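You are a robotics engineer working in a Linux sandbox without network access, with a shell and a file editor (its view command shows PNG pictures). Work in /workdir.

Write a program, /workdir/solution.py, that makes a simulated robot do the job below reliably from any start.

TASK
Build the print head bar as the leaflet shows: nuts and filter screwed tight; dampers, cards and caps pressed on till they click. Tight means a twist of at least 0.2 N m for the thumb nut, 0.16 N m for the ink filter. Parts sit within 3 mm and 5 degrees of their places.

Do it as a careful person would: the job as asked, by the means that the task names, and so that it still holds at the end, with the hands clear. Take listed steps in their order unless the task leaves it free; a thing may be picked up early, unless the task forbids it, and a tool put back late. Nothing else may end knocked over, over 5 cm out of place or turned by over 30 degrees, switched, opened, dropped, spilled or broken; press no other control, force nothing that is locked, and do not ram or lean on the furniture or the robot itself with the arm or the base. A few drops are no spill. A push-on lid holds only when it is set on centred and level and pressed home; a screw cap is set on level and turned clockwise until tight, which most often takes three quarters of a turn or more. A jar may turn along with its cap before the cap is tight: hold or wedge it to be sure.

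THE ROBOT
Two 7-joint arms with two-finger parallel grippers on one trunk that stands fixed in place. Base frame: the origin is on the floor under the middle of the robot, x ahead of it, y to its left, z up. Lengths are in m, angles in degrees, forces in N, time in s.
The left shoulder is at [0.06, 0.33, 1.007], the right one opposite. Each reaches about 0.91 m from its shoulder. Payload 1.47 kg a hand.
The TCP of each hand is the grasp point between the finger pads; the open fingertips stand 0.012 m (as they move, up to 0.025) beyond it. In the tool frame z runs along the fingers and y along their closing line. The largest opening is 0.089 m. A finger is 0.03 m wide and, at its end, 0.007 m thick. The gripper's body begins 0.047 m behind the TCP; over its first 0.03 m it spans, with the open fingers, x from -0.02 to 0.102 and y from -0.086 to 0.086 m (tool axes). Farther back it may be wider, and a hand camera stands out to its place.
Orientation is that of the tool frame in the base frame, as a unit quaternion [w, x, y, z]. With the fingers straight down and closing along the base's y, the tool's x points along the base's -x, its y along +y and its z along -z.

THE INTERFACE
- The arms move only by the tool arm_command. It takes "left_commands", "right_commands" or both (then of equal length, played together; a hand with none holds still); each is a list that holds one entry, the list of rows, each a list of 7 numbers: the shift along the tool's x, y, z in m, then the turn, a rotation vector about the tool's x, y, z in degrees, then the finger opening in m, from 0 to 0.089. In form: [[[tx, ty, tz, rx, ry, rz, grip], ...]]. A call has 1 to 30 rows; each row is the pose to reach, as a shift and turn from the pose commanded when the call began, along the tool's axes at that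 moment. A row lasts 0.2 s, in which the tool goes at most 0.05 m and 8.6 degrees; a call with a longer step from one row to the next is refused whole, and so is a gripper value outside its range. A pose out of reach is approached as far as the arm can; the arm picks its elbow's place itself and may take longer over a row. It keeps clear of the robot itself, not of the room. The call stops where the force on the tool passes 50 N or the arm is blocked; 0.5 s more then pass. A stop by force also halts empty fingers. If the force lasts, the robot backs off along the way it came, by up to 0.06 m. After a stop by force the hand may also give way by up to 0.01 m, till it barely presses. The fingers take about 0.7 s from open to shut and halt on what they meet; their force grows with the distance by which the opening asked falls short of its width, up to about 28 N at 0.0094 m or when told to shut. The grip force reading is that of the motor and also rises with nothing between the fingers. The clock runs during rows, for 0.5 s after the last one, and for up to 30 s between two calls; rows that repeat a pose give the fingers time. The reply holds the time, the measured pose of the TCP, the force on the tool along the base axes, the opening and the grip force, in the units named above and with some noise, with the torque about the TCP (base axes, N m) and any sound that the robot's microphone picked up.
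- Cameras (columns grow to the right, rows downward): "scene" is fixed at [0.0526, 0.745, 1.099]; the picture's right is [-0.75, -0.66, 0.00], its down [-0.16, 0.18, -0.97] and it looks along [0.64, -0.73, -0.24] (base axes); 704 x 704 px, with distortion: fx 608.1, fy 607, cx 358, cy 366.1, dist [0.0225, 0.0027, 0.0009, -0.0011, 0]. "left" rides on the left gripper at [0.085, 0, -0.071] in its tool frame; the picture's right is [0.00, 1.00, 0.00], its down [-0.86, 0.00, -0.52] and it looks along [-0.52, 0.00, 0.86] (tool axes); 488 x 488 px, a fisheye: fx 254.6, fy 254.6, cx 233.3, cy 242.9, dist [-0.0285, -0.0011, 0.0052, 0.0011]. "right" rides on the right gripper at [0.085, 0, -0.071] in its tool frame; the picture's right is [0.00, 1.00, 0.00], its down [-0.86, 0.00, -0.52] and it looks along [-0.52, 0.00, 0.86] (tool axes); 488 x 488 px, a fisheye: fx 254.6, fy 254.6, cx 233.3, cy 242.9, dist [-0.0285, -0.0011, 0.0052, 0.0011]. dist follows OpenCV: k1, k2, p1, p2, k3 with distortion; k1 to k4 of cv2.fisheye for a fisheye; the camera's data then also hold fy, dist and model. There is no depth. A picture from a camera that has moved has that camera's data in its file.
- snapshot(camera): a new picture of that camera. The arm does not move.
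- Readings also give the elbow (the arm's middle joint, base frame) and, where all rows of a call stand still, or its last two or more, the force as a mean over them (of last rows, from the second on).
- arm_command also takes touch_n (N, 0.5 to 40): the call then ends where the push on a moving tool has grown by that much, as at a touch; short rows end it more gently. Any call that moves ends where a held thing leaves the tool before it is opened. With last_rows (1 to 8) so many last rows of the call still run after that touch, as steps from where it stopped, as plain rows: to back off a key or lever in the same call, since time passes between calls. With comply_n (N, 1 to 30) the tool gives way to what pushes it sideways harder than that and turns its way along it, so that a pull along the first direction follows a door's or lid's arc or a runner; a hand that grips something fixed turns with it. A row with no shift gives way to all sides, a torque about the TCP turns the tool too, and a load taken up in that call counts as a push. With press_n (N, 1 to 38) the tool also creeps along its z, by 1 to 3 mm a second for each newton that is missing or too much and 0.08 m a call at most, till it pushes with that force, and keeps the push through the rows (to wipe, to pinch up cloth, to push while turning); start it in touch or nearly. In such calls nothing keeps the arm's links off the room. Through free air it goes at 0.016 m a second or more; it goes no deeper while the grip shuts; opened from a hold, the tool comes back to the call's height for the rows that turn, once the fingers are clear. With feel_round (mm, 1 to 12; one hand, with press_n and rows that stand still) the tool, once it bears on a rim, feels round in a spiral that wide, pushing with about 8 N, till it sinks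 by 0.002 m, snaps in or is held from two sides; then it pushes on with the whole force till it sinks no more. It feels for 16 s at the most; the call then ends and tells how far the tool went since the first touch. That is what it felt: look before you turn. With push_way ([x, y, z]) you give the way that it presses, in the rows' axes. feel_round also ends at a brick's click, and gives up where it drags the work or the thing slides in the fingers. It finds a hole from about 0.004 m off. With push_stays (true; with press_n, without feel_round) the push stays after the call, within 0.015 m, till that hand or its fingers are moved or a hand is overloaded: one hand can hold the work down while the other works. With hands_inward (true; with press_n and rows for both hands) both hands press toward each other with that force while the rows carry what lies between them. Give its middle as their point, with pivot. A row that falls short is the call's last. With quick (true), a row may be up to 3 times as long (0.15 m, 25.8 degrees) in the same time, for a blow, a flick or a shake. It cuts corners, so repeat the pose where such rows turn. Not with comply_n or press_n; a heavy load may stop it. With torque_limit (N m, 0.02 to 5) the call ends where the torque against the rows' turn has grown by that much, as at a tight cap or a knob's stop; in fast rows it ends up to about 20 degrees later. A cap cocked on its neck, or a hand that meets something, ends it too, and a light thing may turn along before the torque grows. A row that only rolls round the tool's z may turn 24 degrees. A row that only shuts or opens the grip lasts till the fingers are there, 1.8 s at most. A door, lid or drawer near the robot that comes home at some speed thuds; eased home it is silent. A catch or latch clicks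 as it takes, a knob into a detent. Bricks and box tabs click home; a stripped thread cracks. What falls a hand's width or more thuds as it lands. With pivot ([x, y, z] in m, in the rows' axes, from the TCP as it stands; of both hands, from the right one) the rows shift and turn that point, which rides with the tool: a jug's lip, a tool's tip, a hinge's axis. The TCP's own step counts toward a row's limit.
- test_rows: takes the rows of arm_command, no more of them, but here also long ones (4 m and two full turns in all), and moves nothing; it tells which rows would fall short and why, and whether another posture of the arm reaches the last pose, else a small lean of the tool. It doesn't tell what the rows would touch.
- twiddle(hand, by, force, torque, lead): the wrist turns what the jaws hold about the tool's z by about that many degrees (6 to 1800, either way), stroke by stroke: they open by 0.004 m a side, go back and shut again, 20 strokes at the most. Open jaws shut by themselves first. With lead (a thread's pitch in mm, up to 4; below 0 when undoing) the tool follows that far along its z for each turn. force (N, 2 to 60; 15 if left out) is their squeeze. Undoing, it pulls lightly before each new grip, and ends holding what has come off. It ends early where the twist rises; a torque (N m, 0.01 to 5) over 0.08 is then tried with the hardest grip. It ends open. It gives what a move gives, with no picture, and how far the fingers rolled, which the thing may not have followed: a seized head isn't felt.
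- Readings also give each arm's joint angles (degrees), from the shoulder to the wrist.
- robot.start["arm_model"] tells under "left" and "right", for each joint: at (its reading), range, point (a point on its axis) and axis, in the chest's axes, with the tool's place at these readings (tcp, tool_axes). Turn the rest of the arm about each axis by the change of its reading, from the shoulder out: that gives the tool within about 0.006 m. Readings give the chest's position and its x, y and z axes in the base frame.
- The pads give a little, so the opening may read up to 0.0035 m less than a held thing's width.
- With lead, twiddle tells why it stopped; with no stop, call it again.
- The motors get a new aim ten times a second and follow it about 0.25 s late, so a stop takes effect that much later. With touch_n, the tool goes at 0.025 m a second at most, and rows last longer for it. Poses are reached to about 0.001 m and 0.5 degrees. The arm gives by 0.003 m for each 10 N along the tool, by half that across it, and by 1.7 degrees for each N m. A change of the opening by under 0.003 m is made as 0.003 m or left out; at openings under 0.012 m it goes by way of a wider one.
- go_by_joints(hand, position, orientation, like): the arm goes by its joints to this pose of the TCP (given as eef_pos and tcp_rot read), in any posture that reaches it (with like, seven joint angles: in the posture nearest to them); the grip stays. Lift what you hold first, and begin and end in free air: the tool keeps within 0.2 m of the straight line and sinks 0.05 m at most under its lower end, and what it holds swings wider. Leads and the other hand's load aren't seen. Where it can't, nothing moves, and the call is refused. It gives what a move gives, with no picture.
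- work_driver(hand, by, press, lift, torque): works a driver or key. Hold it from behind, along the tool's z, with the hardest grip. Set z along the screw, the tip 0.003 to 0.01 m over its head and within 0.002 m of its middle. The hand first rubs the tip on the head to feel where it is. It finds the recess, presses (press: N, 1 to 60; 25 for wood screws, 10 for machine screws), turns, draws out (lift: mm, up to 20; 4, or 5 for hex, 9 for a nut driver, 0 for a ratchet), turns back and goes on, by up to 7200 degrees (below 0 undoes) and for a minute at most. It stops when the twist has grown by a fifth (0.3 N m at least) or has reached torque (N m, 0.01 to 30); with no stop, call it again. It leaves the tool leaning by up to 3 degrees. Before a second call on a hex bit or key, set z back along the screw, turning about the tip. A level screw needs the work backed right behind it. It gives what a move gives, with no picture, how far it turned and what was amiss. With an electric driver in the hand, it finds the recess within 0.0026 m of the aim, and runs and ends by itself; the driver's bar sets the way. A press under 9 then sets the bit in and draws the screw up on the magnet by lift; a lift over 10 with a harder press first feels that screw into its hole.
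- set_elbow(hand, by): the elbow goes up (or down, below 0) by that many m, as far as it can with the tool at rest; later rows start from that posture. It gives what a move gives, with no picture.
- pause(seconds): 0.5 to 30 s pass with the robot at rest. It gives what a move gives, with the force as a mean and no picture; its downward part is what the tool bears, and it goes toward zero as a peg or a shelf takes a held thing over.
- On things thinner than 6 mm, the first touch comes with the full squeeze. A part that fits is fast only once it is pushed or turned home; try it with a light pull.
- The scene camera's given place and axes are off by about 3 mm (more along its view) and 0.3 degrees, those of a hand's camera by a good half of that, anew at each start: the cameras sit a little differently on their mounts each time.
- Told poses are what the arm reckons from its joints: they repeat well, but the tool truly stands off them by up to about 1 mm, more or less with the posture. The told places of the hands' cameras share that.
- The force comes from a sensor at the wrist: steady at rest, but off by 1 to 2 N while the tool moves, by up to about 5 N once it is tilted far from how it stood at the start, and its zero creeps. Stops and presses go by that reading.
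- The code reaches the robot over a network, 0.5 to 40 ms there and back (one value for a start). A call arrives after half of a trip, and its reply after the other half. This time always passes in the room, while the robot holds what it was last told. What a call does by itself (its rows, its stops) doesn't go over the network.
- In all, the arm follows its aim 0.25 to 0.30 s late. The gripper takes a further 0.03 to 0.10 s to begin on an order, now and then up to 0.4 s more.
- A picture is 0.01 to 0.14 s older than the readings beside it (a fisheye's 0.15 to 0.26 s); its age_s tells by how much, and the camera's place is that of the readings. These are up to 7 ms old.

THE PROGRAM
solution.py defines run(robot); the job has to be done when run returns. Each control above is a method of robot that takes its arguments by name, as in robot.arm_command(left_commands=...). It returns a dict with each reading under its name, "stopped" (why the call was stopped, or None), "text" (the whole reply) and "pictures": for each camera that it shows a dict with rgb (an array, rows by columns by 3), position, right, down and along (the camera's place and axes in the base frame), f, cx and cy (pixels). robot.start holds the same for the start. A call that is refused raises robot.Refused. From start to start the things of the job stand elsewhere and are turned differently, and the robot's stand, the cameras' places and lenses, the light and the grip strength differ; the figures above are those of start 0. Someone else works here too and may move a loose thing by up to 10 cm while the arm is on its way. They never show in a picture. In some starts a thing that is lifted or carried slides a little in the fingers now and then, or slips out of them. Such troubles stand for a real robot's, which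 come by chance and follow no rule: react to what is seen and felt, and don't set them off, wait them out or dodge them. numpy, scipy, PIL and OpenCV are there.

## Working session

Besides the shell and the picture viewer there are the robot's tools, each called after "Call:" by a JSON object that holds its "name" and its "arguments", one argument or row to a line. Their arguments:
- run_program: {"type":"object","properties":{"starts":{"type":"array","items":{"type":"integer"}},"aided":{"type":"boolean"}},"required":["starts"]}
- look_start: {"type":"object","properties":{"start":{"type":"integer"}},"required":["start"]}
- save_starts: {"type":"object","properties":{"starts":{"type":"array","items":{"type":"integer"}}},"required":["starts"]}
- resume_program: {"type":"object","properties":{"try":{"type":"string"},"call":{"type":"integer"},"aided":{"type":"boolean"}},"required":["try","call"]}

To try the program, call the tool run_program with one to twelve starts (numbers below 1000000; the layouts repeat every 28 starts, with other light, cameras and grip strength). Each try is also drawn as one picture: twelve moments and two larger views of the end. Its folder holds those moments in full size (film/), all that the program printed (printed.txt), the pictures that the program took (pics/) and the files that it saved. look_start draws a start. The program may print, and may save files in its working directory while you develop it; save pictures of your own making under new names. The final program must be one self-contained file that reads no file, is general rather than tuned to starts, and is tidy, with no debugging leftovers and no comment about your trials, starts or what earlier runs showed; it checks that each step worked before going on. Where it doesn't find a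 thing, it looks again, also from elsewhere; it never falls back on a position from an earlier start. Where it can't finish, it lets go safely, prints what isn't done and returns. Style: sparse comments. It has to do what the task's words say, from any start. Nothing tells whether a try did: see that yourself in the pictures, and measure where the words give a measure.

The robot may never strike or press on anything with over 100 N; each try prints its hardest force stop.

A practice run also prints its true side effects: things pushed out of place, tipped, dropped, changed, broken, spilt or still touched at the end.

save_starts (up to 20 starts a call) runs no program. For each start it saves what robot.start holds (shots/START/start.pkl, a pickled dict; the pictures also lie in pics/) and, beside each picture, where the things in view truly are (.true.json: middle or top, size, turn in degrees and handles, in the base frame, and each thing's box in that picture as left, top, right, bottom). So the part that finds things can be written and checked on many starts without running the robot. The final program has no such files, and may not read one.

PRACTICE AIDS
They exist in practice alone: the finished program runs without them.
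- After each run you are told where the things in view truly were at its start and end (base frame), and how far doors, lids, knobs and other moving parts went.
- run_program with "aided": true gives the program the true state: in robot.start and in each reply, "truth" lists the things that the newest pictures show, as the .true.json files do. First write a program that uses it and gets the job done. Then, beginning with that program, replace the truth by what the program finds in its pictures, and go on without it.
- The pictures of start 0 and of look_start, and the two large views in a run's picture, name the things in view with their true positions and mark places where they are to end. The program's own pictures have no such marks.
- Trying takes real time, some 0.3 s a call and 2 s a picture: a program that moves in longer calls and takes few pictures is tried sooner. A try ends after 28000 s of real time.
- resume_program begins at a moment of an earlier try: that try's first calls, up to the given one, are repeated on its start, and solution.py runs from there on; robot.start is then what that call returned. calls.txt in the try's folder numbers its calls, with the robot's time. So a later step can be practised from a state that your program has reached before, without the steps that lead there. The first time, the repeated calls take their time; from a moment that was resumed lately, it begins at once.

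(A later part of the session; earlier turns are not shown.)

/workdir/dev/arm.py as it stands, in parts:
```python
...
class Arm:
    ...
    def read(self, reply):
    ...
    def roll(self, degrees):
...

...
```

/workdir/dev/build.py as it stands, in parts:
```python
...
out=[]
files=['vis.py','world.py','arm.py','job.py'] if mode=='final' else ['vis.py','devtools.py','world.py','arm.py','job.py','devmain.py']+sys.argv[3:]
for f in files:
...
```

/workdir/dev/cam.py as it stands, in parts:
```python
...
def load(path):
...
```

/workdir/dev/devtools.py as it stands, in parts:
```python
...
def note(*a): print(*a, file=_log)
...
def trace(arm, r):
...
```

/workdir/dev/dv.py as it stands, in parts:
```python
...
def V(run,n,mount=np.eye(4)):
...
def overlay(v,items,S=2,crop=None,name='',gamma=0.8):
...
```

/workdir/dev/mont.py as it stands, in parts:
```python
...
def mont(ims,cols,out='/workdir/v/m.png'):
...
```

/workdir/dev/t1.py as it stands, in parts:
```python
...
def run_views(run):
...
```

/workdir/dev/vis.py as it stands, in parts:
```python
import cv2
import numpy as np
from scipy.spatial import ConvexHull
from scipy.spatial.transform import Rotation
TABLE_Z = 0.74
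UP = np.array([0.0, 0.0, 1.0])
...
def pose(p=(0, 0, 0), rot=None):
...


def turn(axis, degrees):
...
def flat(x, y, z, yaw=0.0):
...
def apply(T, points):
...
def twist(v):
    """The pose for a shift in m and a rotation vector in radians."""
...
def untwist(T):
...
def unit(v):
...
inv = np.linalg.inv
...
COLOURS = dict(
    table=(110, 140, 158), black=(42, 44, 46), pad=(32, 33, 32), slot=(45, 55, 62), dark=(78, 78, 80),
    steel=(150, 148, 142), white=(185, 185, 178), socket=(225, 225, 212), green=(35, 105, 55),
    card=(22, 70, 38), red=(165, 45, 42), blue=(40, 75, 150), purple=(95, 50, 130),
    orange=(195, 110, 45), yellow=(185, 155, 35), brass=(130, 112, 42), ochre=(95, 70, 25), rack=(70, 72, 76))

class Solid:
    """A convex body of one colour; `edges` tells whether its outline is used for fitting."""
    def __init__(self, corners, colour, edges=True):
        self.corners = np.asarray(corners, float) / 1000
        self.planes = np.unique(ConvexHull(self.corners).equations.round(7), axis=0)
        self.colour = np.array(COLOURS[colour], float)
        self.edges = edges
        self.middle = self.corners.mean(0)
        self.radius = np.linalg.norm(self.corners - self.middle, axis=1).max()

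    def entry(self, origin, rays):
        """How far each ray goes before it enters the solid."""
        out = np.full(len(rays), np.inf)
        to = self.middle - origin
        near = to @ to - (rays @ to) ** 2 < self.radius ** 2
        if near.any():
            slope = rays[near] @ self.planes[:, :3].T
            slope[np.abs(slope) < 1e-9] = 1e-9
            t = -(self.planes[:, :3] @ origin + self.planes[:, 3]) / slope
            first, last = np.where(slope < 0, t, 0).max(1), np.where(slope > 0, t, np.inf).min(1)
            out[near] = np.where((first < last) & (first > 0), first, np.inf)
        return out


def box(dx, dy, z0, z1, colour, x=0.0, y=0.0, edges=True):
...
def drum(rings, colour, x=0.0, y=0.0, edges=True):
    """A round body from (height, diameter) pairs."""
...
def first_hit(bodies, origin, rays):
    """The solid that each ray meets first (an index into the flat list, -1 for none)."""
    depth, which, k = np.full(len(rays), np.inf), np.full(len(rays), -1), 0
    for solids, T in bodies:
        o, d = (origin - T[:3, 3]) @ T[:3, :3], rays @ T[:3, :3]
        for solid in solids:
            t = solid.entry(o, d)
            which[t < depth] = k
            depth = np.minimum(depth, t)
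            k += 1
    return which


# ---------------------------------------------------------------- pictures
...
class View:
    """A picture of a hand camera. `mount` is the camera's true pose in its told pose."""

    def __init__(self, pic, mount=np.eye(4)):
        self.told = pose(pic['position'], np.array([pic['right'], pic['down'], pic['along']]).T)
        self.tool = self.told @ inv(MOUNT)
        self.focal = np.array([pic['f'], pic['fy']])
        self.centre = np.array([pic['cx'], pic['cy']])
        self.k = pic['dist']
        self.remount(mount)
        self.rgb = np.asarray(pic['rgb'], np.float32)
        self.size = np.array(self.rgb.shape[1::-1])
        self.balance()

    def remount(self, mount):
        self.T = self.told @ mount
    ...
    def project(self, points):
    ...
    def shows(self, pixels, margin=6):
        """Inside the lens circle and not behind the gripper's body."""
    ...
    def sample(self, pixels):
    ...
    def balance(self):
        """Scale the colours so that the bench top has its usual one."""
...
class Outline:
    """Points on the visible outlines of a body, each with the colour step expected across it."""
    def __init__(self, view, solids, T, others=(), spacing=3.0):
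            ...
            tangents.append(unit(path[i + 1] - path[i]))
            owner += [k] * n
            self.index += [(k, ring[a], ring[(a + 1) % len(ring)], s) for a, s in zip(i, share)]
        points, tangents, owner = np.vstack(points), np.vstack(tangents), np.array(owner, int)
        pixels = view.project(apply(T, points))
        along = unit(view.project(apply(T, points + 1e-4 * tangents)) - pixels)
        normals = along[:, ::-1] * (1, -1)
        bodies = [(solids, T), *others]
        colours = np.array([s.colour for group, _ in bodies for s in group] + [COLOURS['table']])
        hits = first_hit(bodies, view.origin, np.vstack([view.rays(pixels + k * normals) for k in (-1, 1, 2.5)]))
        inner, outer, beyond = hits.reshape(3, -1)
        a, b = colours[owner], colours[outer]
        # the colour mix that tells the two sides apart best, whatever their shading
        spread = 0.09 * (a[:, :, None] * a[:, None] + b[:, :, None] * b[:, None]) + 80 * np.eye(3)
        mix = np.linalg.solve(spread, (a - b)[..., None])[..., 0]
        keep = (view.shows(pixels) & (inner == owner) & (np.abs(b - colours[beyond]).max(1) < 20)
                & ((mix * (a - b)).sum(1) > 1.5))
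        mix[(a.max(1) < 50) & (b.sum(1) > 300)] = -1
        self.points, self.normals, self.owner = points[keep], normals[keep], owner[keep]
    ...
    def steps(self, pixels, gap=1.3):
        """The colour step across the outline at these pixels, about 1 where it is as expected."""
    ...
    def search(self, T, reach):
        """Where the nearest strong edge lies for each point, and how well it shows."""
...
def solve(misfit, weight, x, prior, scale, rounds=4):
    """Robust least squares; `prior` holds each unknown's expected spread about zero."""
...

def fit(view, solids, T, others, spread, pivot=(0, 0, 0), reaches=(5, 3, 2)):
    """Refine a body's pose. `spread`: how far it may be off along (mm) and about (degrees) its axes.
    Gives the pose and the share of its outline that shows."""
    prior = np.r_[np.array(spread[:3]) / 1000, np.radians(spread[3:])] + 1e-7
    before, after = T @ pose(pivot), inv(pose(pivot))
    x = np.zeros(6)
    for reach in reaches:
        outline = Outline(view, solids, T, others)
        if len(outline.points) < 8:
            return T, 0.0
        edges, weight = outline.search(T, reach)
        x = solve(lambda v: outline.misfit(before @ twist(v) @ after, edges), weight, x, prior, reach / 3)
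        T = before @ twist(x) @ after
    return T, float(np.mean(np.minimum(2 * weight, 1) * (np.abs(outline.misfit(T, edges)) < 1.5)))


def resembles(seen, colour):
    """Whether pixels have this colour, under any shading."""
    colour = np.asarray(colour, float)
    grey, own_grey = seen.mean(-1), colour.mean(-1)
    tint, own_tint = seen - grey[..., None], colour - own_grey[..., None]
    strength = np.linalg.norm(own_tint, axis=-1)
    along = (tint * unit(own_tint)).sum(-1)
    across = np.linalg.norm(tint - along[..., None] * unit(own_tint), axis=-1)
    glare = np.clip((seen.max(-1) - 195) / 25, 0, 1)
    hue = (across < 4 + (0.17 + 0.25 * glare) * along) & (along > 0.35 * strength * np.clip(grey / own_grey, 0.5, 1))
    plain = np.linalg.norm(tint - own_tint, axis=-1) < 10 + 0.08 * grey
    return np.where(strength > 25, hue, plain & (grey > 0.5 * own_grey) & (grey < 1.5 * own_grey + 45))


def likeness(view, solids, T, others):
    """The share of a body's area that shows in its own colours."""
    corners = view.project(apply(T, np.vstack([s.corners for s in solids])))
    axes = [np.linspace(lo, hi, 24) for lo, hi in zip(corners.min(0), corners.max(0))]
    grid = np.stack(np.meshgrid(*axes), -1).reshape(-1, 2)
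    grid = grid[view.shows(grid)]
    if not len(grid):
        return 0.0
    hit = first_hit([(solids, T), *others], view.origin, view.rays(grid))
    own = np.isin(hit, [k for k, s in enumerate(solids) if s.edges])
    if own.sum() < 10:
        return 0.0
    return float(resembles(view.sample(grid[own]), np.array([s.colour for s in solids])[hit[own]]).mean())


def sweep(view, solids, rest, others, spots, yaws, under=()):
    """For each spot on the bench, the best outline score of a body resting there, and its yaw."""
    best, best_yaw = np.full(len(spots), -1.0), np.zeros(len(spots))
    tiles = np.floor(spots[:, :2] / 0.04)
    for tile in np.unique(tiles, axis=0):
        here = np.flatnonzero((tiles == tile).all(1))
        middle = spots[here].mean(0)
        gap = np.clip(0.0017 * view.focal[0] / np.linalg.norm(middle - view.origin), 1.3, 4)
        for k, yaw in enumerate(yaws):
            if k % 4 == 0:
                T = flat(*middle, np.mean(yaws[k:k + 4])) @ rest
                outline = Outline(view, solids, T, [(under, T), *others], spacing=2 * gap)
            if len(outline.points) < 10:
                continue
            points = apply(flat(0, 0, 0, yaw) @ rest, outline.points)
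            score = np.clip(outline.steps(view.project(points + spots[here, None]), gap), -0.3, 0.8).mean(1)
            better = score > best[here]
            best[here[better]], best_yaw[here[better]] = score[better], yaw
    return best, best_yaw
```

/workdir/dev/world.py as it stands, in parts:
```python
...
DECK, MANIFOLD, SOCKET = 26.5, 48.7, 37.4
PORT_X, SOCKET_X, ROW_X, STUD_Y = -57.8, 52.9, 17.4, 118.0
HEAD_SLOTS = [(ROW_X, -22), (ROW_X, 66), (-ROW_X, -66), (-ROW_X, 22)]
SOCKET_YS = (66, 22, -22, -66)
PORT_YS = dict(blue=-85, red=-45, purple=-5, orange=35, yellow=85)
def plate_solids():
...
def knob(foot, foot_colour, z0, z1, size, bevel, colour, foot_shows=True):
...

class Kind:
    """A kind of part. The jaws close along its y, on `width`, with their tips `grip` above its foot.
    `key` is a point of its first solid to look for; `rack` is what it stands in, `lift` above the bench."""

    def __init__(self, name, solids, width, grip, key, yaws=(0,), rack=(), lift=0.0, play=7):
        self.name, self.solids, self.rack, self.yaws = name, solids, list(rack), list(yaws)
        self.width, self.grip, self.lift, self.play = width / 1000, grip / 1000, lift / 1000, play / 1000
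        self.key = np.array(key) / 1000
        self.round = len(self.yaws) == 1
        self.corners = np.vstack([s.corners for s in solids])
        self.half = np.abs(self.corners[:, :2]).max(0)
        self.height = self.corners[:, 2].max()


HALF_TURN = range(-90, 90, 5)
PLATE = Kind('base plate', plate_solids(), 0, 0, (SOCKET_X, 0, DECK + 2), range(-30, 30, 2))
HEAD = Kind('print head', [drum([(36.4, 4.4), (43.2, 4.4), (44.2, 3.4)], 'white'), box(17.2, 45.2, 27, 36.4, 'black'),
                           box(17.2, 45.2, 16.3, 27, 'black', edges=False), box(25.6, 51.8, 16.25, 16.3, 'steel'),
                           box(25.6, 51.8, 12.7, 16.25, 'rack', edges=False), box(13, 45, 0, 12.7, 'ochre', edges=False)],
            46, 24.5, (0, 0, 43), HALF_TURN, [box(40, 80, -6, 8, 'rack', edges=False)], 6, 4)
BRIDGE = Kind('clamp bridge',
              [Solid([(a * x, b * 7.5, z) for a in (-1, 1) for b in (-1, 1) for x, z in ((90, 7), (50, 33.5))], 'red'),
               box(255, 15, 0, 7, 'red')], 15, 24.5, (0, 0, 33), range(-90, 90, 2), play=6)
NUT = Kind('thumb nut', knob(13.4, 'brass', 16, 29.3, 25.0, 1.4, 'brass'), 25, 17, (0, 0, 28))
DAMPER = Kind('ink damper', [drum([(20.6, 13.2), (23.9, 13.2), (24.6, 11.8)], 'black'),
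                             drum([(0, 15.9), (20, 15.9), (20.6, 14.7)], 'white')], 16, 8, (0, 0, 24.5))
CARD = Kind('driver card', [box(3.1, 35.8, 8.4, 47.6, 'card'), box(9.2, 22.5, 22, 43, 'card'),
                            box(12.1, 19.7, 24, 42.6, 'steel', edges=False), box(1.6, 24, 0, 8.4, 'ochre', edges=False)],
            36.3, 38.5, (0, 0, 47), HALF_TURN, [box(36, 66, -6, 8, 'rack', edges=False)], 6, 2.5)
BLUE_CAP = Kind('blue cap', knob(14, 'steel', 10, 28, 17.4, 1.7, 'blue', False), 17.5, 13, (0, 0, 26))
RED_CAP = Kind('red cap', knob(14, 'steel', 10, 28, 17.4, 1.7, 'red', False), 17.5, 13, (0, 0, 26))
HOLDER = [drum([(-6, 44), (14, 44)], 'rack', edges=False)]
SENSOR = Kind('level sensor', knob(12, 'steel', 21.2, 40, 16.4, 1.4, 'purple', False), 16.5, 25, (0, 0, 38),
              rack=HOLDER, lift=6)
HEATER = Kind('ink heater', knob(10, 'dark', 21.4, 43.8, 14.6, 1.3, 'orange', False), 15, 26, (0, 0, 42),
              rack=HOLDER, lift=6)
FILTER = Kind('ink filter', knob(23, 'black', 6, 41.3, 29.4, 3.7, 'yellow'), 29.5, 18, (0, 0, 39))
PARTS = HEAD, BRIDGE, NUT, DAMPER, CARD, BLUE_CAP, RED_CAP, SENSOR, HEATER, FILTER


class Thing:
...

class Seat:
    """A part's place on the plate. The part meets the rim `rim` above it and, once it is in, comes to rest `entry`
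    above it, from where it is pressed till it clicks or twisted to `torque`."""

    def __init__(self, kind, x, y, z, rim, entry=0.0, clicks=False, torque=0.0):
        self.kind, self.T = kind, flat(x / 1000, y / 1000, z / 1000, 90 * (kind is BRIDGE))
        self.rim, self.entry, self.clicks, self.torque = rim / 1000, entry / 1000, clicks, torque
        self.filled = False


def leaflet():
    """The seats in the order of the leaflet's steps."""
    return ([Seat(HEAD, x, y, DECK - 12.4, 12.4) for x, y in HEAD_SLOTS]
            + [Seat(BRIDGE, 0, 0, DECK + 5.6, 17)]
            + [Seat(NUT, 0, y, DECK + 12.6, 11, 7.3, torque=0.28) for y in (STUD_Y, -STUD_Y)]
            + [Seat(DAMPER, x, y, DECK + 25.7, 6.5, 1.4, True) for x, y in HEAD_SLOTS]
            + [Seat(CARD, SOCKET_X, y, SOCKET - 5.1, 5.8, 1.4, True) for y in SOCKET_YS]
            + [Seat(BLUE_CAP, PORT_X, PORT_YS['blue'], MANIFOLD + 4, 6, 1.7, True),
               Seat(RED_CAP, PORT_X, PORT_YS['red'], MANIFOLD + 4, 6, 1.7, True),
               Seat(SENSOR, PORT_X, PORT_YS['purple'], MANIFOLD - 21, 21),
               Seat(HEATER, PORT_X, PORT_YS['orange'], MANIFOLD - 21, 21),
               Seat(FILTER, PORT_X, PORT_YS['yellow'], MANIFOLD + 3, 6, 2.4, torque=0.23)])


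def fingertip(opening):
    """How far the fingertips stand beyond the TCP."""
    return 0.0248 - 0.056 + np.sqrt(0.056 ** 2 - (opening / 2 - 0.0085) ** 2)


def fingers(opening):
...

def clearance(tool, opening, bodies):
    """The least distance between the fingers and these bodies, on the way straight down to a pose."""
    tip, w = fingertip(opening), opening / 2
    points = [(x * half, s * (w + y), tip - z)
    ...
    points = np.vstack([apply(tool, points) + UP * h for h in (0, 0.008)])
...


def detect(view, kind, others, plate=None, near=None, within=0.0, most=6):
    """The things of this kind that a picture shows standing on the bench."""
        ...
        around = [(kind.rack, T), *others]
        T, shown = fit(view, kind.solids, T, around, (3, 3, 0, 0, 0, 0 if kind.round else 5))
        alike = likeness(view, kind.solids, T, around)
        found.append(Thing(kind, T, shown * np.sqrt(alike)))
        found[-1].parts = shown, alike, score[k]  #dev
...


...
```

```bash
cd /workdir/dev; cp -r /workdir/dev /workdir/dev_bak017; python3 - <<'E'
s=open('vis.py').read()
s=s.replace('''    """The solid that each ray meets first (an index into the flat list, -1 for none)."""''','''    """The solid that each ray meets first (an index into the flat list, -1 for none), and how far away."""''')
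s=s.replace("            k += 1\n    return which\n","            k += 1\n    return which, depth\n\n\ndef palette(bodies):\n    return np.array([s.colour for solids, _ in bodies for s in solids] + [COLOURS['table']])\n")
s=s.replace('''        colours = np.array([s.colour for group, _ in bodies for s in group] + [COLOURS['table']])
        hits = first_hit(bodies, view.origin, np.vstack([view.rays(pixels + k * normals) for k in (-1, 1, 2.5)]))
''','''        colours = palette(bodies)
        hits, _ = first_hit(bodies, view.origin, np.vstack([view.rays(pixels + k * normals) for k in (-1, 1, 2.5)]))
''')
a=s.index('def fit(');b=s.index('def resembles')
s=s[:a]+'''def fit(views, solids, T, others, spread, pivot=(0, 0, 0), reaches=(5, 3, 2)):
    """Refine a body's pose. `spread`: how far it may be off along (mm) and about (degrees) its axes.
    Gives the pose and the share of its outline that shows."""
    prior = np.r_[np.array(spread[:3]) / 1000, np.radians(spread[3:])] + 1e-7
    before, after = T @ pose(pivot), inv(pose(pivot))
    x = np.zeros(6)

    def misfit(v):
        return np.concatenate([o.misfit(before @ twist(v) @ after, e) for o, e in zip(outlines, edges)])

    for reach in reaches:
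        outlines = [Outline(view, solids, T, [view.hand, *others]) for view in views]
        outlines = [o for o in outlines if len(o.points) >= 8]
        if not outlines:
            return T, 0.0
        edges, weights = zip(*[o.search(T, reach) for o in outlines])
        weight = np.concatenate(weights)
        x = solve(misfit, weight, x, prior, reach / 3)
        T = before @ twist(x) @ after
    return T, float(np.mean(np.minimum(2 * weight, 1) * (np.abs(misfit(x)) < 1.5)))


'''+s[b:]
s=s.replace("hit = first_hit([(solids, T), *others], view.origin, view.rays(grid))","hit, _ = first_hit([(solids, T), view.hand, *others], view.origin, view.rays(grid))")
s=s.replace("[(under, T), *others], spacing","[(under, T), view.hand, *others], spacing")
s=s.replace('''        self.balance()

    def remount''','''        self.hand = (fingers, self.tool)
        self.balance()

    def remount''').replace("def __init__(self, pic, mount=np.eye(4)):","def __init__(self, pic, mount=np.eye(4), fingers=()):")
open('vis.py','w').write(s)

s=open('world.py').read()
s=s.replace("T, shown = fit(view, kind.solids","T, shown = fit([view], kind.solids")
s=s.replace("found.append(Thing(kind, T, shown * np.sqrt(alike)))","whole = view.shows(view.project(apply(T, kind.corners))).mean()\n        found.append(Thing(kind, T, shown * np.sqrt(alike) * whole))")
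s=s.replace("x, y, DECK - 12.4, 12.4)","x, y, DECK - 12.9, 12.9)")
s=s.replace("DECK + 5.6, 17)","DECK + 4.8, 18)").replace("DECK + 12.6, 11, 7.3","DECK + 12.2, 11.4, 7.7").replace("DECK + 25.7, 6.5, 1.4","DECK + 24.9, 7.3, 1.7")
s=s.replace("MANIFOLD + 4, 6, 1.7","MANIFOLD + 0.7, 9.7, 2.3").replace("MANIFOLD + 3, 6, 2.4","MANIFOLD + 0.9, 8.1, 5.3")
open('world.py','w').write(s)
E
cat > stray.py <<'E'
from world import *  #local


# ---------------------------------------------------------------- parts that lie anyhow

WAYS = np.array([(np.cos(2.4 * k) * np.sqrt(1 - z * z), np.sin(2.4 * k) * np.sqrt(1 - z * z), z)
                 for k, z in enumerate(np.linspace(-0.995, 0.995, 200))])


class Skin:
    """Points spread over a kind's surface, with the area that each shows when seen from each of the WAYS."""

    def __init__(self, kind, count=400):
        rng = np.random.default_rng(0)
        hulls = [ConvexHull(s.corners) for s in kind.solids]
        corners = np.vstack([h.points[h.simplices] for h in hulls])
        normals = np.vstack([h.equations[:, :3] for h in hulls])
        owner = np.concatenate([[k] * len(h.simplices) for k, h in enumerate(hulls)])
        area = np.linalg.norm(np.cross(corners[:, 1] - corners[:, 0], corners[:, 2] - corners[:, 0]), axis=1) / 2
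        face = rng.choice(len(area), 10 * count, p=area / area.sum())
        points = (rng.dirichlet((1, 1, 1), len(face))[..., None] * corners[face]).sum(1)
        outside = np.all([s.distance(points + 2e-4 * normals[face]) > 0 for s in kind.solids], 0)
        self.points, face = points[outside][:count], face[outside][:count]
        self.owner, self.shows = owner[face], []
        for way in WAYS:
            _, depth = first_hit([(kind.solids, np.eye(4))], 5 * way, unit(self.points - 5 * way))
            bare = depth > np.linalg.norm(self.points - 5 * way, axis=1) - 5e-4
            self.shows.append(bare * np.maximum(normals[face] @ way, 0))
        self.shows = np.array(self.shows, np.float32) * area.sum() * outside.mean() / count


class Clues:
    """A picture's evidence for a kind's colours round a place, where known bodies don't explain them."""
    SIZE = 256

    def __init__(self, view, kind, bodies, centre, radius):
        ahead = unit(centre - view.origin)
        right = unit(np.cross(view.T[:3, 1], ahead))
        self.origin, self.axes = view.origin, np.array([right, np.cross(ahead, right), ahead]).T
        self.focal = self.SIZE / 2 * np.linalg.norm(centre - view.origin) / radius
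        grid = np.stack(np.meshgrid(*[np.arange(self.SIZE) + 0.5 - self.SIZE / 2] * 2), -1).reshape(-1, 2)
        rays = unit(np.c_[grid, np.full(len(grid), self.focal)]) @ self.axes.T
        pixels, bodies = view.project(view.origin + rays), [view.hand, *bodies]
        seen, (which, depth) = view.sample(pixels), first_hit(bodies, view.origin, rays)
        self.depth = np.where(view.shows(pixels), depth * (rays @ ahead) + 0.003, 0)
        known = np.zeros(len(rays), bool)
        for shift in (0, 1, -1, self.SIZE, -self.SIZE):
            known |= resembles(seen, palette(bodies)[np.roll(which, shift)])
        own = np.array([resembles(seen, s.colour) for s in kind.solids])
        self.maps = np.where(own, 1.0 - known, np.where(known, -1.0, 0.4 * own.any(0) - 0.3)).astype(np.float32)

    def look_up(self, local):
        """The cell in which each point lies (in this picture's axes), and whether it can be seen."""
        cell = np.clip(local[..., :2] * (self.focal / local[..., 2:]) + self.SIZE / 2, 0, self.SIZE - 1).astype(int)
        cell = cell[..., 1] * self.SIZE + cell[..., 0]
        return cell, local[..., 2] < self.depth[cell]

    def heat(self, points, size):
        """How much of the kind shows round these points."""
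        width = int(size * self.focal / np.linalg.norm(points.mean(0) - self.origin)) + 1
        smooth = cv2.blur(self.maps.max(0).reshape(self.SIZE, -1), (width, width)).ravel()
        cell, bare = self.look_up((points - self.origin) @ self.axes)
        return smooth[cell] * bare

    def score(self, skin, at, rot):
        """The area that speaks for each of these poses, less the area against it."""
        way = np.einsum('ni,nij->nj', unit(self.origin - at), rot)
        local = skin.points @ (self.axes.T @ rot).transpose(0, 2, 1) + ((at - self.origin) @ self.axes)[:, None]
        cell, bare = self.look_up(local)
        return (self.maps[skin.owner, cell] * bare * skin.shows[(way @ WAYS.T).argmax(1)]).sum(1)


def locate(views, kind, bodies, centre, radius, guess=None):
    """The likeliest pose of a part that lies anyhow within `radius` of `centre`, or near to a guess."""
    rng, skin = np.random.default_rng(0), Skin(kind)
    middle, size = skin.points.mean(0), np.linalg.norm(skin.points.std(0))
    clues = [Clues(view, kind, bodies, centre, radius + 2 * size) for view in views]

    def score(at, rot):
        foot = at - rot @ middle
        sunk = np.maximum(0, TABLE_Z - 0.001 - foot[:, 2] - (rot[:, 2] @ kind.corners.T).min(1))
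        return sum(c.score(skin, foot, rot) for c in clues) / len(clues) / skin.shows.sum(1).mean() - 30 * sunk

    if guess is None:
        side, heights = np.arange(-radius, radius, 0.004), np.arange(0.006, 0.1, 0.004)
        spots = np.stack(np.meshgrid(centre[0] + side, centre[1] + side, TABLE_Z + heights), -1).reshape(-1, 3)
        heat = sum(c.heat(spots, min(size * 1.5, 0.025)) for c in clues)
        seeds = []
        for _ in range(3):
            seeds.append(spots[heat.argmax()])
            heat[np.linalg.norm(spots - seeds[-1], axis=1) < 0.02] = -np.inf
        at = np.repeat(seeds, (2000, 1000, 1000), 0) + rng.normal(0, 0.004, (4000, 3))
        rot = Rotation.from_quat(rng.normal(size=(4000, 4))).as_matrix()
    else:
        at = apply(guess, middle) + rng.normal(0, 0.003, (1000, 3))
        rot = Rotation.from_rotvec(rng.normal(0, 0.2, (1000, 3))).as_matrix() @ guess[:3, :3]
    value = score(at, rot)
    for keep in np.geomspace(80, 6, 14).astype(int):
        best = np.argsort(-value)[:keep]
        scale = np.geomspace(0.05, 1, 30)[:, None, None] * np.r_[0, np.ones(29)][:, None, None]
        swing = (rng.normal(0, 0.25, (30, keep, 3)) * scale).reshape(-1, 3)
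        at = (at[best] + rng.normal(0, 0.25 * size, (30, keep, 3)) * scale).reshape(-1, 3)
        rot = Rotation.from_rotvec(swing).as_matrix() @ np.tile(rot[best], (30, 1, 1))
        value = score(at, rot)
        best = value.reshape(30, keep).argmax(0) * keep + np.arange(keep)
        at, rot, value = at[best], rot[best], value[best]
    found = []
    for a, r, v in zip(at, rot, value):
        T, shown = fit(views, kind.solids, pose(a - r @ middle, r), bodies, (2, 2, 2, 5, 5, 5), middle)
        v = float(score(apply(T, middle)[None], T[None, :3, :3])[0])
        found.append(Thing(kind, T, shown * np.sqrt(max(v, 0))))
        found[-1].parts = shown, v  #dev
    return max(found, key=lambda t: t.quality)
E
python3 - <<'E'
s=open('/workdir/dev/vis.py').read()
s=s.replace('''    def entry(self, origin, rays):''','''    def distance(self, points):
        return (points @ self.planes[:, :3].T + self.planes[:, 3]).max(1)

    def entry(self, origin, rays):''')
open('/workdir/dev/vis.py','w').write(s)
E
cat > lo.py <<'E'
# lo.py RUN:pic,pic..:kind[:x,y] ... : locate a stray, with overlays
from t1 import *
from stray import *
import sys
ims=[]
for a in sys.argv[1:]:
    run,ns,name,*xy=a.split(':'); G=run_views(run); V=[G(int(n)) for n in ns.split(',')]; kind=[k for k in PARTS if name in k.name][0]
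    d=glob.glob(f'/workdir/runs/{run}*')[0]; st=pickle.load(open(d+'/states.pkl','rb')); s=st[max([c for c in st if c<=V[0].info['call']],default=min(st))]
    K={k.name:k for k in PARTS}; P=s['plate']
    B=[(PLATE.solids,P)]+[(q.kind.solids,P@q.T) for q,f in zip(leaflet(),s['filled']) if f]+[Thing(K[n],*r).body for n,*r in s['loose']]
    c=np.r_[np.array(xy[0].split(','),float),0.77] if xy else np.r_[np.mean([v.origin for v in V],0)[:2],0.77]
    t=time.time(); f=locate(V,kind,B,c,0.12); print(a,f'{time.time()-t:.1f}s',(f.at*1000).round(1),'z axis',f.T[:3,2].round(2),'q',round(f.quality,2),np.round(f.parts,2))
    for v in V: ims.append(overlay(v,[(Outline(v,kind.solids,f.T,[v.hand]+B,3),f.T)],2,(0,0,488,400) if kind is BRIDGE else 150,a[4:],gamma=.7)); ims[-1]=cv2.resize(ims[-1],(360,int(360*ims[-1].shape[0]/ims[-1].shape[1])),interpolation=cv2.INTER_AREA)
mont(ims,4)
E
python3 lo.py 017_start5:32,33,34,35:bridge 017_start7:86,87,91:card:0.78,-0.07; ls ../runs/013_start3
```

```text
017_start5:32,33,34,35:bridge 2.1s [684.6  -1.8 787.1] z axis [0.75 0.04 0.66] q 1.0 [0.92 1.18]
017_start7:86,87,91:card:0.78,-0.07 1.5s [780.8 -61.  744.2] z axis [ 0.32 -0.94  0.06] q 0.71 [0.85 0.69]
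calls.txt
film
film.png
log.txt
pics
printed.txt
solution.py
states.pkl
views.pklTraceback (most recent call last):
  File "/workdir/dev/lo.py", line 13, in <module>
    for v in V: ims.append(overlay(v,[(Outline(v,kind.solids,f.T,[v.hand]+B,3),f.T)],2,(0,0,488,400) if kind is BRIDGE else 150,a[4:],gamma=.7)); ims[-1]=cv2.resize(ims[-1],(360,int(360*ims[-1].shape[0]/ims[-1].shape[1])),interpolation=cv2.INTER_AREA)
                           ~~~~~~~^^^^^^^^^^^^^^^^^^^^^^^^^^^^^^^^^^^^^^^^^^^^^^^^^^^^^^^^^^^^^^^^^^^^^^^^^^^^^^^^^^^^^^^^^^^^^^^^^^^^^^^^^^^^^
  File "/workdir/dev/dv.py", line 21, in overlay
    m=np.vstack(allp); m=(m.min(0)+m.max(0))/2; x0,y0=np.clip(m-crop/2,0,488-crop).astype(int); crop=(x0,y0,x0+crop,y0+crop)
    return _nx.concatenate(arrs, 0, dtype=dtype, casting=casting)
           ~~~~~~~~~~~~~~~^^^^^^^^^^^^^^^^^^^^^^^^^^^^^^^^^^^^^^^
ValueError: need at least one array to concatenate
```

```bash
cd /workdir/dev; sed -i 's/m=np.vstack(allp); m=/m=np.vstack(allp or [np.array([[244.,244.]])]); m=/' dv.py; python3 - <<'E'
import pickle
st=pickle.load(open('/workdir/runs/013_start3/states.pkl','rb')); print(list(st), [ (i['n'],i['call']) for i in pickle.load(open('/workdir/runs/013_start3/views.pkl','rb'))[38:46]]); print(st[max(st)]['loose'][0])
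E
python3 lo.py 017_start5:32,33,34,35:bridge 017_start7:86,87,91:card:0.78,-0.07 013_start3:41,42,43,44:head:0.72,0.16
```

```text
[23, 40, 45, 61, 66, 85, 90, 93, 103, 122, 127, 146, 151] [(38, 107), (39, 110), (40, 112), (41, 117), (42, 119), (43, 121), (44, 124), (45, 127)]
('thumb nut', array([[ 1.00000000e+00, -4.99221720e-16, -2.30940454e-15,
         5.63396686e-01],
       [ 4.99221720e-16,  1.00000000e+00, -4.88812101e-15,
         1.37478539e-01],
       [ 2.30940454e-15,  4.88812101e-15,  1.00000000e+00,
         7.40000000e-01],
       [ 0.00000000e+00,  0.00000000e+00,  0.00000000e+00,
         1.00000000e+00]]), np.float64(0.7100713915998355))
017_start5:32,33,34,35:bridge 2.2s [684.6  -1.8 787.1] z axis [0.75 0.04 0.66] q 1.0 [0.92 1.18]
017_start7:86,87,91:card:0.78,-0.07 1.6s [780.8 -61.  744.2] z axis [ 0.32 -0.94  0.06] q 0.71 [0.85 0.69]
013_start3:41,42,43,44:head:0.72,0.16 2.2s [660.2 180.2 756. ] z axis [0.98 0.18 0.  ] q 0.26 [0.34 0.58]
```

View /workdir/v/m.png

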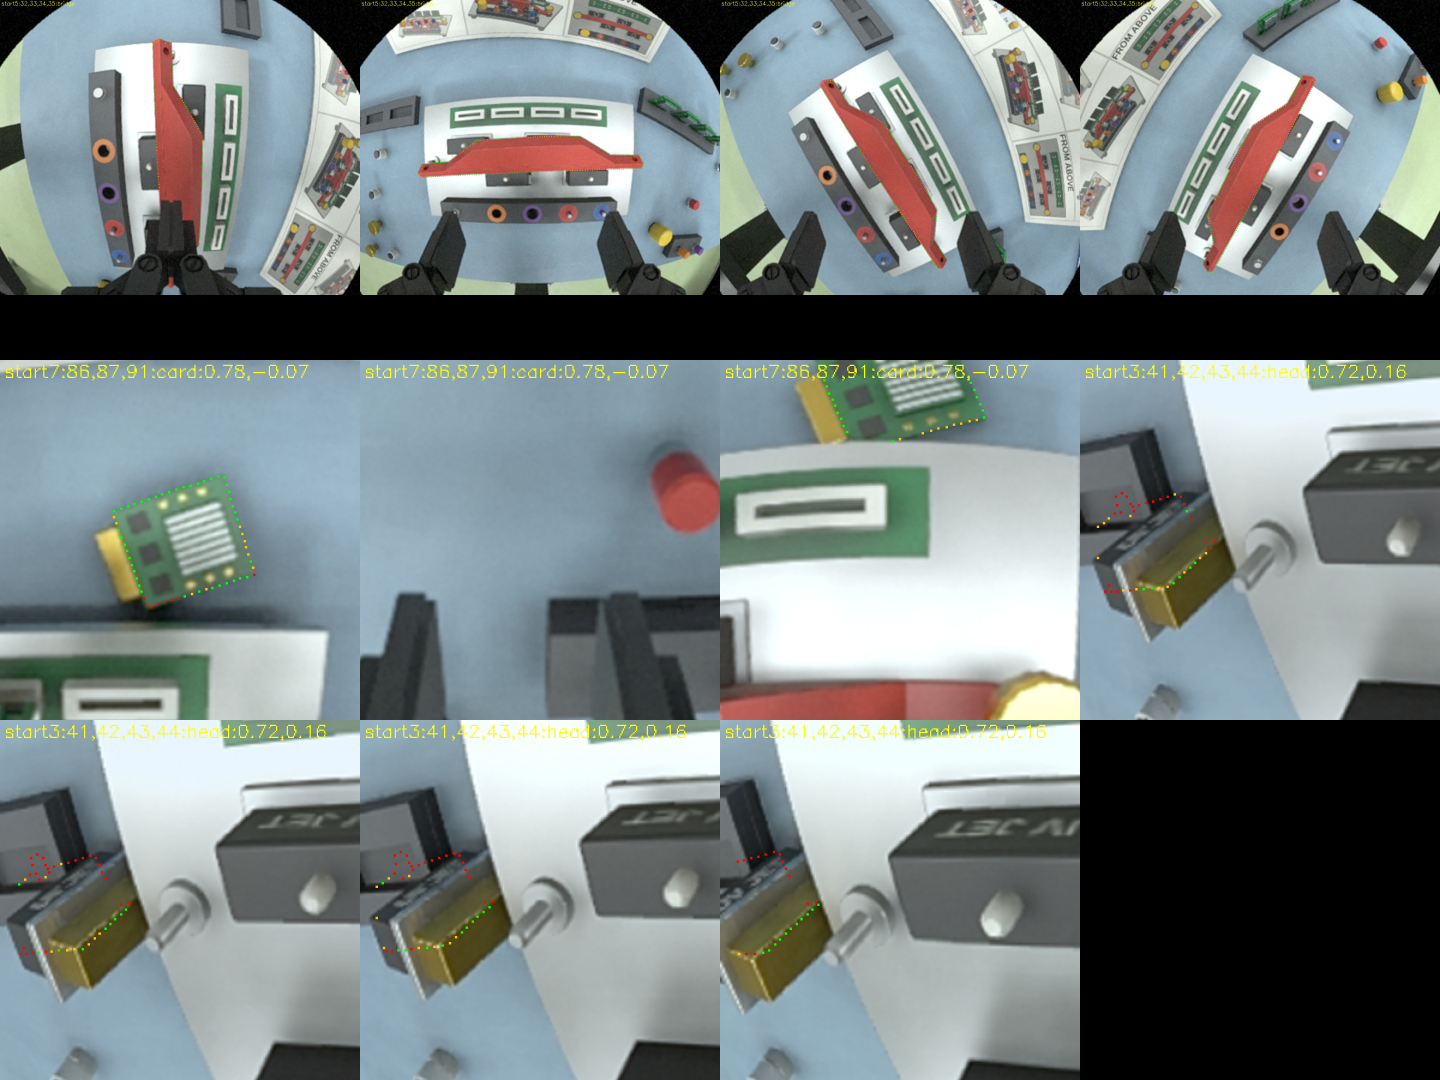

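```bash
cd /workdir/dev; python3 - <<'E'
s=open('world.py').read()
a=s.index('class Kind:');b=s.index('class Seat:')
s=s[:a]+'''class Kind:
    """A kind of part. The jaws close along its y, on `width`, with their tips `grip` above its foot.
    `key` is a point of its first solid to look for; `rack` is what it stands in, `lift` above the bench.
    `solids` is its look from above while it stands, `shape` its look from any side."""

    def __init__(self, name, solids, width, grip, key, yaws=(0,), rack=(), lift=0.0, play=7, shape=None):
        self.name, self.solids, self.rack, self.yaws = name, solids, list(rack), list(yaws)
        self.width, self.grip, self.lift, self.play = width / 1000, grip / 1000, lift / 1000, play / 1000
        self.shape = shape or [copy.copy(s) for s in solids]
        for solid in self.shape:
            solid.edges = True
        self.key = np.array(key) / 1000
        self.round = len(self.yaws) == 1
        self.corners = np.vstack([s.corners for s in solids])
        self.half = np.abs(self.corners[:, :2]).max(0)
        self.height = self.corners[:, 2].max()


HALF_TURN = range(-90, 90, 5)
PLATE = Kind('base plate', plate_solids(), 0, 0, (SOCKET_X, 0, DECK + 2), range(-30, 30, 2))
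NIPPLE = drum([(36.4, 4.4), (43.2, 4.4), (44.2, 3.4)], 'white')
HEAD = Kind('print head', [NIPPLE, box(17.2, 45.2, 27, 36.4, 'black'), box(17.2, 45.2, 16.3, 27, 'black', edges=False),
                           box(25.6, 51.8, 16.25, 16.3, 'steel'), box(25.6, 51.8, 12.7, 16.25, 'rack', edges=False)],
            46, 24.5, (0, 0, 43), HALF_TURN, [box(40, 80, -6, 8, 'rack', edges=False)], 6, 4,
            [NIPPLE, box(17.2, 45.2, 16.3, 36.4, 'black'), box(25.6, 51.8, 12.7, 16.3, 'steel'),
             box(13, 45, 0, 12.7, 'brass')])
BRIDGE = Kind('clamp bridge',
              [Solid([(a * x, b * 7.4, z) for a in (-1, 1) for b in (-1, 1) for x, z in ((90, 7), (50, 33.7))], 'red'),
               box(254.5, 14.8, 0, 7, 'red')], 15, 24.5, (0, 0, 33), range(-90, 90, 2), play=6)
NUT = Kind('thumb nut', knob(13.4, 'brass', 16, 29.3, 25.0, 1.4, 'brass'), 25, 17, (0, 0, 28))
DAMPER = Kind('ink damper', [drum([(20.6, 13.2), (23.9, 13.2), (24.6, 11.8)], 'black'),
                             drum([(0, 15.9), (20, 15.9), (20.6, 14.7)], 'white')], 16, 8, (0, 0, 24.5))
CARD = Kind('driver card', [box(3.1, 35.8, 8.4, 47.6, 'card'), box(9.2, 22.5, 22, 43, 'card'),
                            box(12.1, 19.7, 24, 42.6, 'steel', edges=False), box(1.6, 24, 0, 8.4, 'brass', edges=False)],
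            36.3, 26, (0, 0, 47), HALF_TURN, [box(36, 66, -6, 8, 'rack', edges=False)], 6, 2.5,
            [box(3.1, 35.8, 8.4, 47.6, 'card'), box(12.1, 19.7, 24, 42.6, 'steel'), box(1.6, 24, 0, 8.4, 'brass')])
BLUE_CAP = Kind('blue cap', knob(14, 'steel', 11, 28, 17.4, 1.7, 'blue', False), 17.5, 13, (0, 0, 26))
RED_CAP = Kind('red cap', knob(14, 'steel', 11, 28, 17.4, 1.7, 'red', False), 17.5, 13, (0, 0, 26))
HOLDER = [drum([(-6, 44), (14, 44)], 'rack', edges=False)]
SENSOR = Kind('level sensor', knob(12, 'steel', 21.2, 40, 16.4, 1.4, 'purple', False), 16.5, 25, (0, 0, 38),
              rack=HOLDER, lift=6)
HEATER = Kind('ink heater', knob(10, 'dark', 21.4, 43.8, 14.6, 1.3, 'orange', False), 15, 26, (0, 0, 42),
              rack=HOLDER, lift=6)
FILTER = Kind('ink filter', knob(23, 'black', 6, 41.3, 29.4, 3.7, 'yellow'), 29.5, 18, (0, 0, 39))
PARTS = HEAD, BRIDGE, NUT, DAMPER, CARD, BLUE_CAP, RED_CAP, SENSOR, HEATER, FILTER


class Thing:
    """A part and its pose. A stray one does not stand on the bench or in its rack."""

    def __init__(self, kind, T, quality=1.0, stray=False):
        self.kind, self.T, self.quality, self.stray = kind, T, quality, stray

    @property
    def at(self):
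        return self.T[:3, 3]

    @property
    def body(self):
        return self.kind.shape if self.stray else self.kind.solids + self.kind.rack, self.T

    def overlaps(self, other):
        return any((np.abs(apply(inv(a.T), b.at)[:2]) < a.kind.half + 0.8 * b.kind.half.min()).all()
                   for a, b in ((self, other), (other, self)))


'''+s[b:]
s=s.replace("self.corners = np.vstack([s.corners for s in solids])\n        self.half","self.corners = np.vstack([s.corners for s in self.shape])\n        self.half")
a=s.index('class Seat:');b=s.index('def fingertip')
s=s[:a]+'''class Seat:
    """A part's place on the plate. The part meets the rim `rim` above it and, once it is in, comes to rest at most
    `entry` above it, from where it is pressed till it clicks or twisted to `torque`."""

    def __init__(self, kind, x, y, z, rim, entry, clicks=False, torque=0.0):
        self.kind, self.T = kind, flat(x / 1000, y / 1000, z / 1000, 90 * (kind is BRIDGE))
        self.rim, self.entry, self.clicks, self.torque = rim / 1000, entry / 1000, clicks, torque
        self.filled = False


def leaflet():
    """The seats in the order of the leaflet's steps."""
    return ([Seat(HEAD, x, y, DECK - 12.9, 13, 8) for x, y in HEAD_SLOTS]
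            + [Seat(BRIDGE, 0, 0, DECK + 4.8, 18, 7)]
            + [Seat(NUT, 0, y, DECK + 12.2, 11.4, 9.4, torque=0.28) for y in (STUD_Y, -STUD_Y)]
            + [Seat(DAMPER, x, y, DECK + 24.9, 7.3, 4.5, True) for x, y in HEAD_SLOTS]
            + [Seat(CARD, SOCKET_X, y, SOCKET - 5.1, 7, 9, True) for y in SOCKET_YS]
            + [Seat(BLUE_CAP, PORT_X, PORT_YS['blue'], MANIFOLD + 0.7, 9.7, 6.5, True),
               Seat(RED_CAP, PORT_X, PORT_YS['red'], MANIFOLD + 0.7, 9.7, 6.5, True),
               Seat(SENSOR, PORT_X, PORT_YS['purple'], MANIFOLD - 21, 22, 10),
               Seat(HEATER, PORT_X, PORT_YS['orange'], MANIFOLD - 21, 22, 10),
               Seat(FILTER, PORT_X, PORT_YS['yellow'], MANIFOLD + 0.9, 9, 7, torque=0.23)])


'''+s[b:]
a=s.index('def clearance');b=s.index('def detect')
s=s[:a]+'''PALM = [box(40, 100, -77, -47, 'pad', edges=False), drum([(-220, 92), (-77, 92)], 'white', edges=False),
        box(36, 40, -92, -50, 'pad', 85, edges=False)]
BENCH = [box(3000, 3000, -1000, 0, 'table')], pose(UP * TABLE_Z)


def hand_points(opening):
    """Points on the fingers, their links, the palm and the camera."""
    tip, w = fingertip(opening), opening / 2
    points = [(x * half, s * (w + y), tip - z)
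              for half, n, ys, zs in ((0.015, 9, (0, 0.0073), (0, 0.005, 0.01, 0.016, 0.023, 0.03, 0.04)),
                                      (0.0077, 5, (0.0138,), (0.01, 0.016, 0.023, 0.03)),
                                      (0.014, 3, (0.015, 0.024, 0.033, 0.042), (0.038, 0.055)))
              for x in np.linspace(-1, 1, n) for y in ys for z in zs for s in (-1, 1)]
    return np.vstack([points, *[s.corners[s.corners[:, 2] > -0.1] for s in PALM]])


def way_in(tool):
    """The direction from which the jaws come over a thing: as near to straight up as their tilt allows."""
    return unit(UP - tool[2, 1] * tool[:3, 1])


def gap(points, bodies):
    """The least distance between these points and these bodies."""
    least = 0.05
    for solids, T in bodies:
        local = apply(inv(T), points)
        low, high = local.min(0) - least, local.max(0) + least
        for s in solids:
            if (s.high > low).all() and (s.low < high).all():
                least = min(least, s.distance(local).min())
    return least


def clearance(tool, opening, bodies):
    """The least distance between the hand and these bodies on its way down to a pose."""
    points = apply(tool, hand_points(opening))
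    return gap(np.vstack([points, points + 0.008 * way_in(tool)]), bodies)


'''+s[b:]
s=s.replace("def hand_points","@functools.lru_cache(maxsize=None)\ndef hand_points")
open('world.py','w').write(s)
s=open('vis.py').read()
s=s.replace("import cv2\n","import copy\nimport functools\n\nimport cv2\n",1).replace("from scipy.spatial import ConvexHull","from scipy.ndimage import distance_transform_edt, maximum_filter1d\nfrom scipy.spatial import ConvexHull")
s=s.replace("        self.middle = self.corners.mean(0)\n","        self.low, self.middle, self.high = self.corners.min(0), self.corners.mean(0), self.corners.max(0)\n")
s=s.replace(", ochre=(95, 70, 25)","")
open('vis.py','w').write(s)
s=open('stray.py').read()
s=s.replace("kind.solids","kind.shape").replace("found.append(Thing(kind, T, shown * np.sqrt(max(v, 0))))","found.append(Thing(kind, T, shown * np.sqrt(np.clip(v, 0, 1)), True))")
s=s.replace("class Skin:","@functools.lru_cache(maxsize=None)\nclass Skin:")
s=s.replace("        self.points, face = points[outside][:count], face[outside][:count]\n","        self.dense, self.middle = points[outside], points[outside].mean(0)\n        self.points, face = self.dense[:count], face[outside][:count]\n").replace("10 * count, p=","40 * count, p=").replace("* area.sum() * outside.mean() / count","")
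s=s.replace("middle, size = skin.points.mean(0),","middle, size = skin.middle,")
open('stray.py','w').write(s)
E
cat > arm.py <<'E'
from stray import *  #local


# ---------------------------------------------------------------- the arms

SHOULDER = dict(left=np.array([0.06, 0.33, 1.007]), right=np.array([0.06, -0.33, 1.007]))
POSTURE = [20, 30, -15, 95, 5, 50, 0]
OPEN = 0.089


def attitude(heading, lean):
    """Fingers down, the camera toward `heading`, the fingertips leaning that way by `lean`."""
    return turn('z', heading) @ turn('y', -lean) @ np.diag([1.0, -1.0, -1.0])


def heading_of(T):
    return float(np.degrees(np.arctan2(T[0, 1], -T[1, 1])))


def raised(T, height):
    return pose(UP * height) @ T


def apart(a, b):
    """The distance in m and the angle in degrees between two poses."""
    off = untwist(inv(a) @ b)
    return np.linalg.norm(off[:3]), np.degrees(np.linalg.norm(off[3:]))


class Setback(Exception):
    """A step did not work and is to be tried anew."""


class Slip(Setback):
    """The held part has left the fingers, at this place."""

    def __init__(self, kind, place):
        super().__init__(f'the {kind.name} slipped out of the fingers')
        self.place = place


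class Arm:
    """One arm. `load` is the held part, with its pose in the tool's frame."""

    def __init__(self, robot, side):
        self.robot, self.side = robot, side
        self.sign = 1 if side == 'left' else -1
        self.mount, self.skew, self.grip = np.eye(4), np.zeros(6), OPEN
        self.load, self.span, self.clicked = None, 0.0, False
        self.read(robot.start)

    def read(self, reply):
        w, x, y, z = reply[self.side + '_tcp_rot']
        self.told = pose(reply[self.side + '_eef_pos'], Rotation.from_quat([x, y, z, w]).as_matrix())
        self.tool = self.told @ twist(self.skew)
        self.force = np.array(reply[self.side + '_ft_force'])
        self.opening = reply[self.side + '_opening']
        self.clicked |= 'snap' in reply['text']
        trace(self, reply)  #dev
        if self.load and self.opening < self.span:
            kind, self.load = self.load.kind, None
            raise Slip(kind, self.tool[:3, 3])
        return reply

    @property
    def part(self):
        """Where the held part is."""
        return self.tool @ self.load.T

    def hold(self, kind, T, span):
        """Note a part in the hand; it counts as lost once the jaws are closer than `span`."""
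        self.load, self.span = Thing(kind, T), span

    def stretch(self, T):
        """The distance from shoulder to wrist that a tool pose needs; the arm is straight at 0.648 m."""
        w = T[:3, 3] - 0.247 * T[:3, 2] - SHOULDER[self.side]
        along = w @ T[:3, 2]
        return np.hypot(along, np.linalg.norm(w - along * T[:3, 2]) - 0.076)

    def is_at(self, T):
        distance, angle = apart(self.tool, T)
        return distance < 0.005 and angle < 3

    def command(self, rows, **options):
        rows = [[*map(float, row), float(self.grip)] for row in rows]
        return self.read(self.robot.arm_command(**{self.side + '_commands': [rows]}, **options))

    def move(self, *path, step=0.04, grip=None, settle=1, **options):
        """Go through the poses of `path` in rows of at most `step` m; tells whether the call was stopped."""
        self.grip = self.grip if grip is None else grip
        poses = [self.tool]
        for goal in path:
            here = poses[-1]
            shift, swing = goal[:3, 3] - here[:3, 3], untwist(inv(here) @ goal)[3:]
            n = int(max(np.linalg.norm(shift) / step, np.degrees(np.linalg.norm(swing)) / 8)) + 1
            poses += [pose(shift * k / n) @ here @ twist(np.r_[0, 0, 0, swing * k / n]) for k in range(1, n + 1)]
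        poses += poses[-1:] * settle
        for k in range(0, len(poses) - 1, 30):
            rows = [untwist(inv(poses[k]) @ T) * (1, 1, 1, *[180 / np.pi] * 3) for T in poses[k + 1:k + 31]]
            if self.command(rows, **options)['stopped']:
                return True
        return False

    def rise(self, height, step=0.008):
        self.move(pose(height * way_in(self.tool)) @ self.tool, step=step)

    def nudge(self, shift, rows=1):
        """Shift the commanded pose, whatever the arm has given way."""
        row = np.r_[shift @ self.tool[:3, :3], 0, 0, 0]
        self.command([row * k / rows for k in range(1, rows + 1)] + [row])

    def jaws(self, opening):
        self.grip = float(np.clip(opening, 0, OPEN))
        self.command([np.zeros(6)])

    def release(self, play):
        self.load = None
        self.jaws(self.opening + 2 * play)

    def swing_to(self, T):
        """Go by the joints, into the posture nearest to the usual one; tells whether the arm got there."""
        x, y, z, w = Rotation.from_matrix(T[:3, :3]).as_quat()
        try:
            self.read(self.robot.go_by_joints(hand=self.side, position=T[:3, 3].tolist(), orientation=[w, x, y, z],
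                                              like=POSTURE))
        except self.robot.Refused as refusal:
            note('! refused', refusal)  #dev
            return False
        return self.is_at(T)

    def look(self):
        view = View(self.robot.snapshot(camera=self.side)['pictures'][self.side], self.mount, fingers(self.opening))
        self.tool = view.tool
        self.skew = 0.6 * self.skew + 0.4 * untwist(inv(self.told) @ view.tool)
        keep(self, view)  #dev
        return view
E
python3 - <<'E'
import pickle,numpy as np
s=pickle.load(open('/workdir/shots/0/start.pkl','rb')); print(s['arm_model']['left'])
E
grep -rh "heard" ../runs/017*/log.txt | grep -o "heard[^|]*" | sort | uniq -c
```

```text
{'at': [35.3, -26.98, -15.77, 122.43, -7.13, 83.72, -158.07], 'range': [[-175.0, 175.0], [-116.0, 118.0], [-175.0, 175.0], [-3.0, 181.0], [-175.0, 175.0], [-95.0, 178.0], [-175.0, 175.0]], 'point': [[0.06, 0.33, 0.0], [0.06, 0.33, 0.0], [-0.0485, 0.4068, 0.2611], [-0.0035, 0.3924, 0.284], [0.3237, 0.2709, 0.323], [0.3237, 0.2709, 0.323], [0.3941, 0.2425, 0.226]], 'axis': [[0.0, 0.0, -1.0], [0.5779, 0.8161, 0.0], [0.3702, -0.2621, -0.8912], [0.3584, 0.9254, -0.1233], [-0.9219, 0.3717, 0.1094], [0.3739, 0.9275, 0.0], [0.0001, 0.0, 1.0]], 'slides': [False, False, False, False, False, False, False], 'tcp': [0.3941, 0.2425, 0.0762], 'tool_axes': [[-1.0, 0.0004, 0.0001], [0.0004, 1.0, 0.0], [-0.0001, 0.0, -1.0]]}
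     55 heard: snap
```

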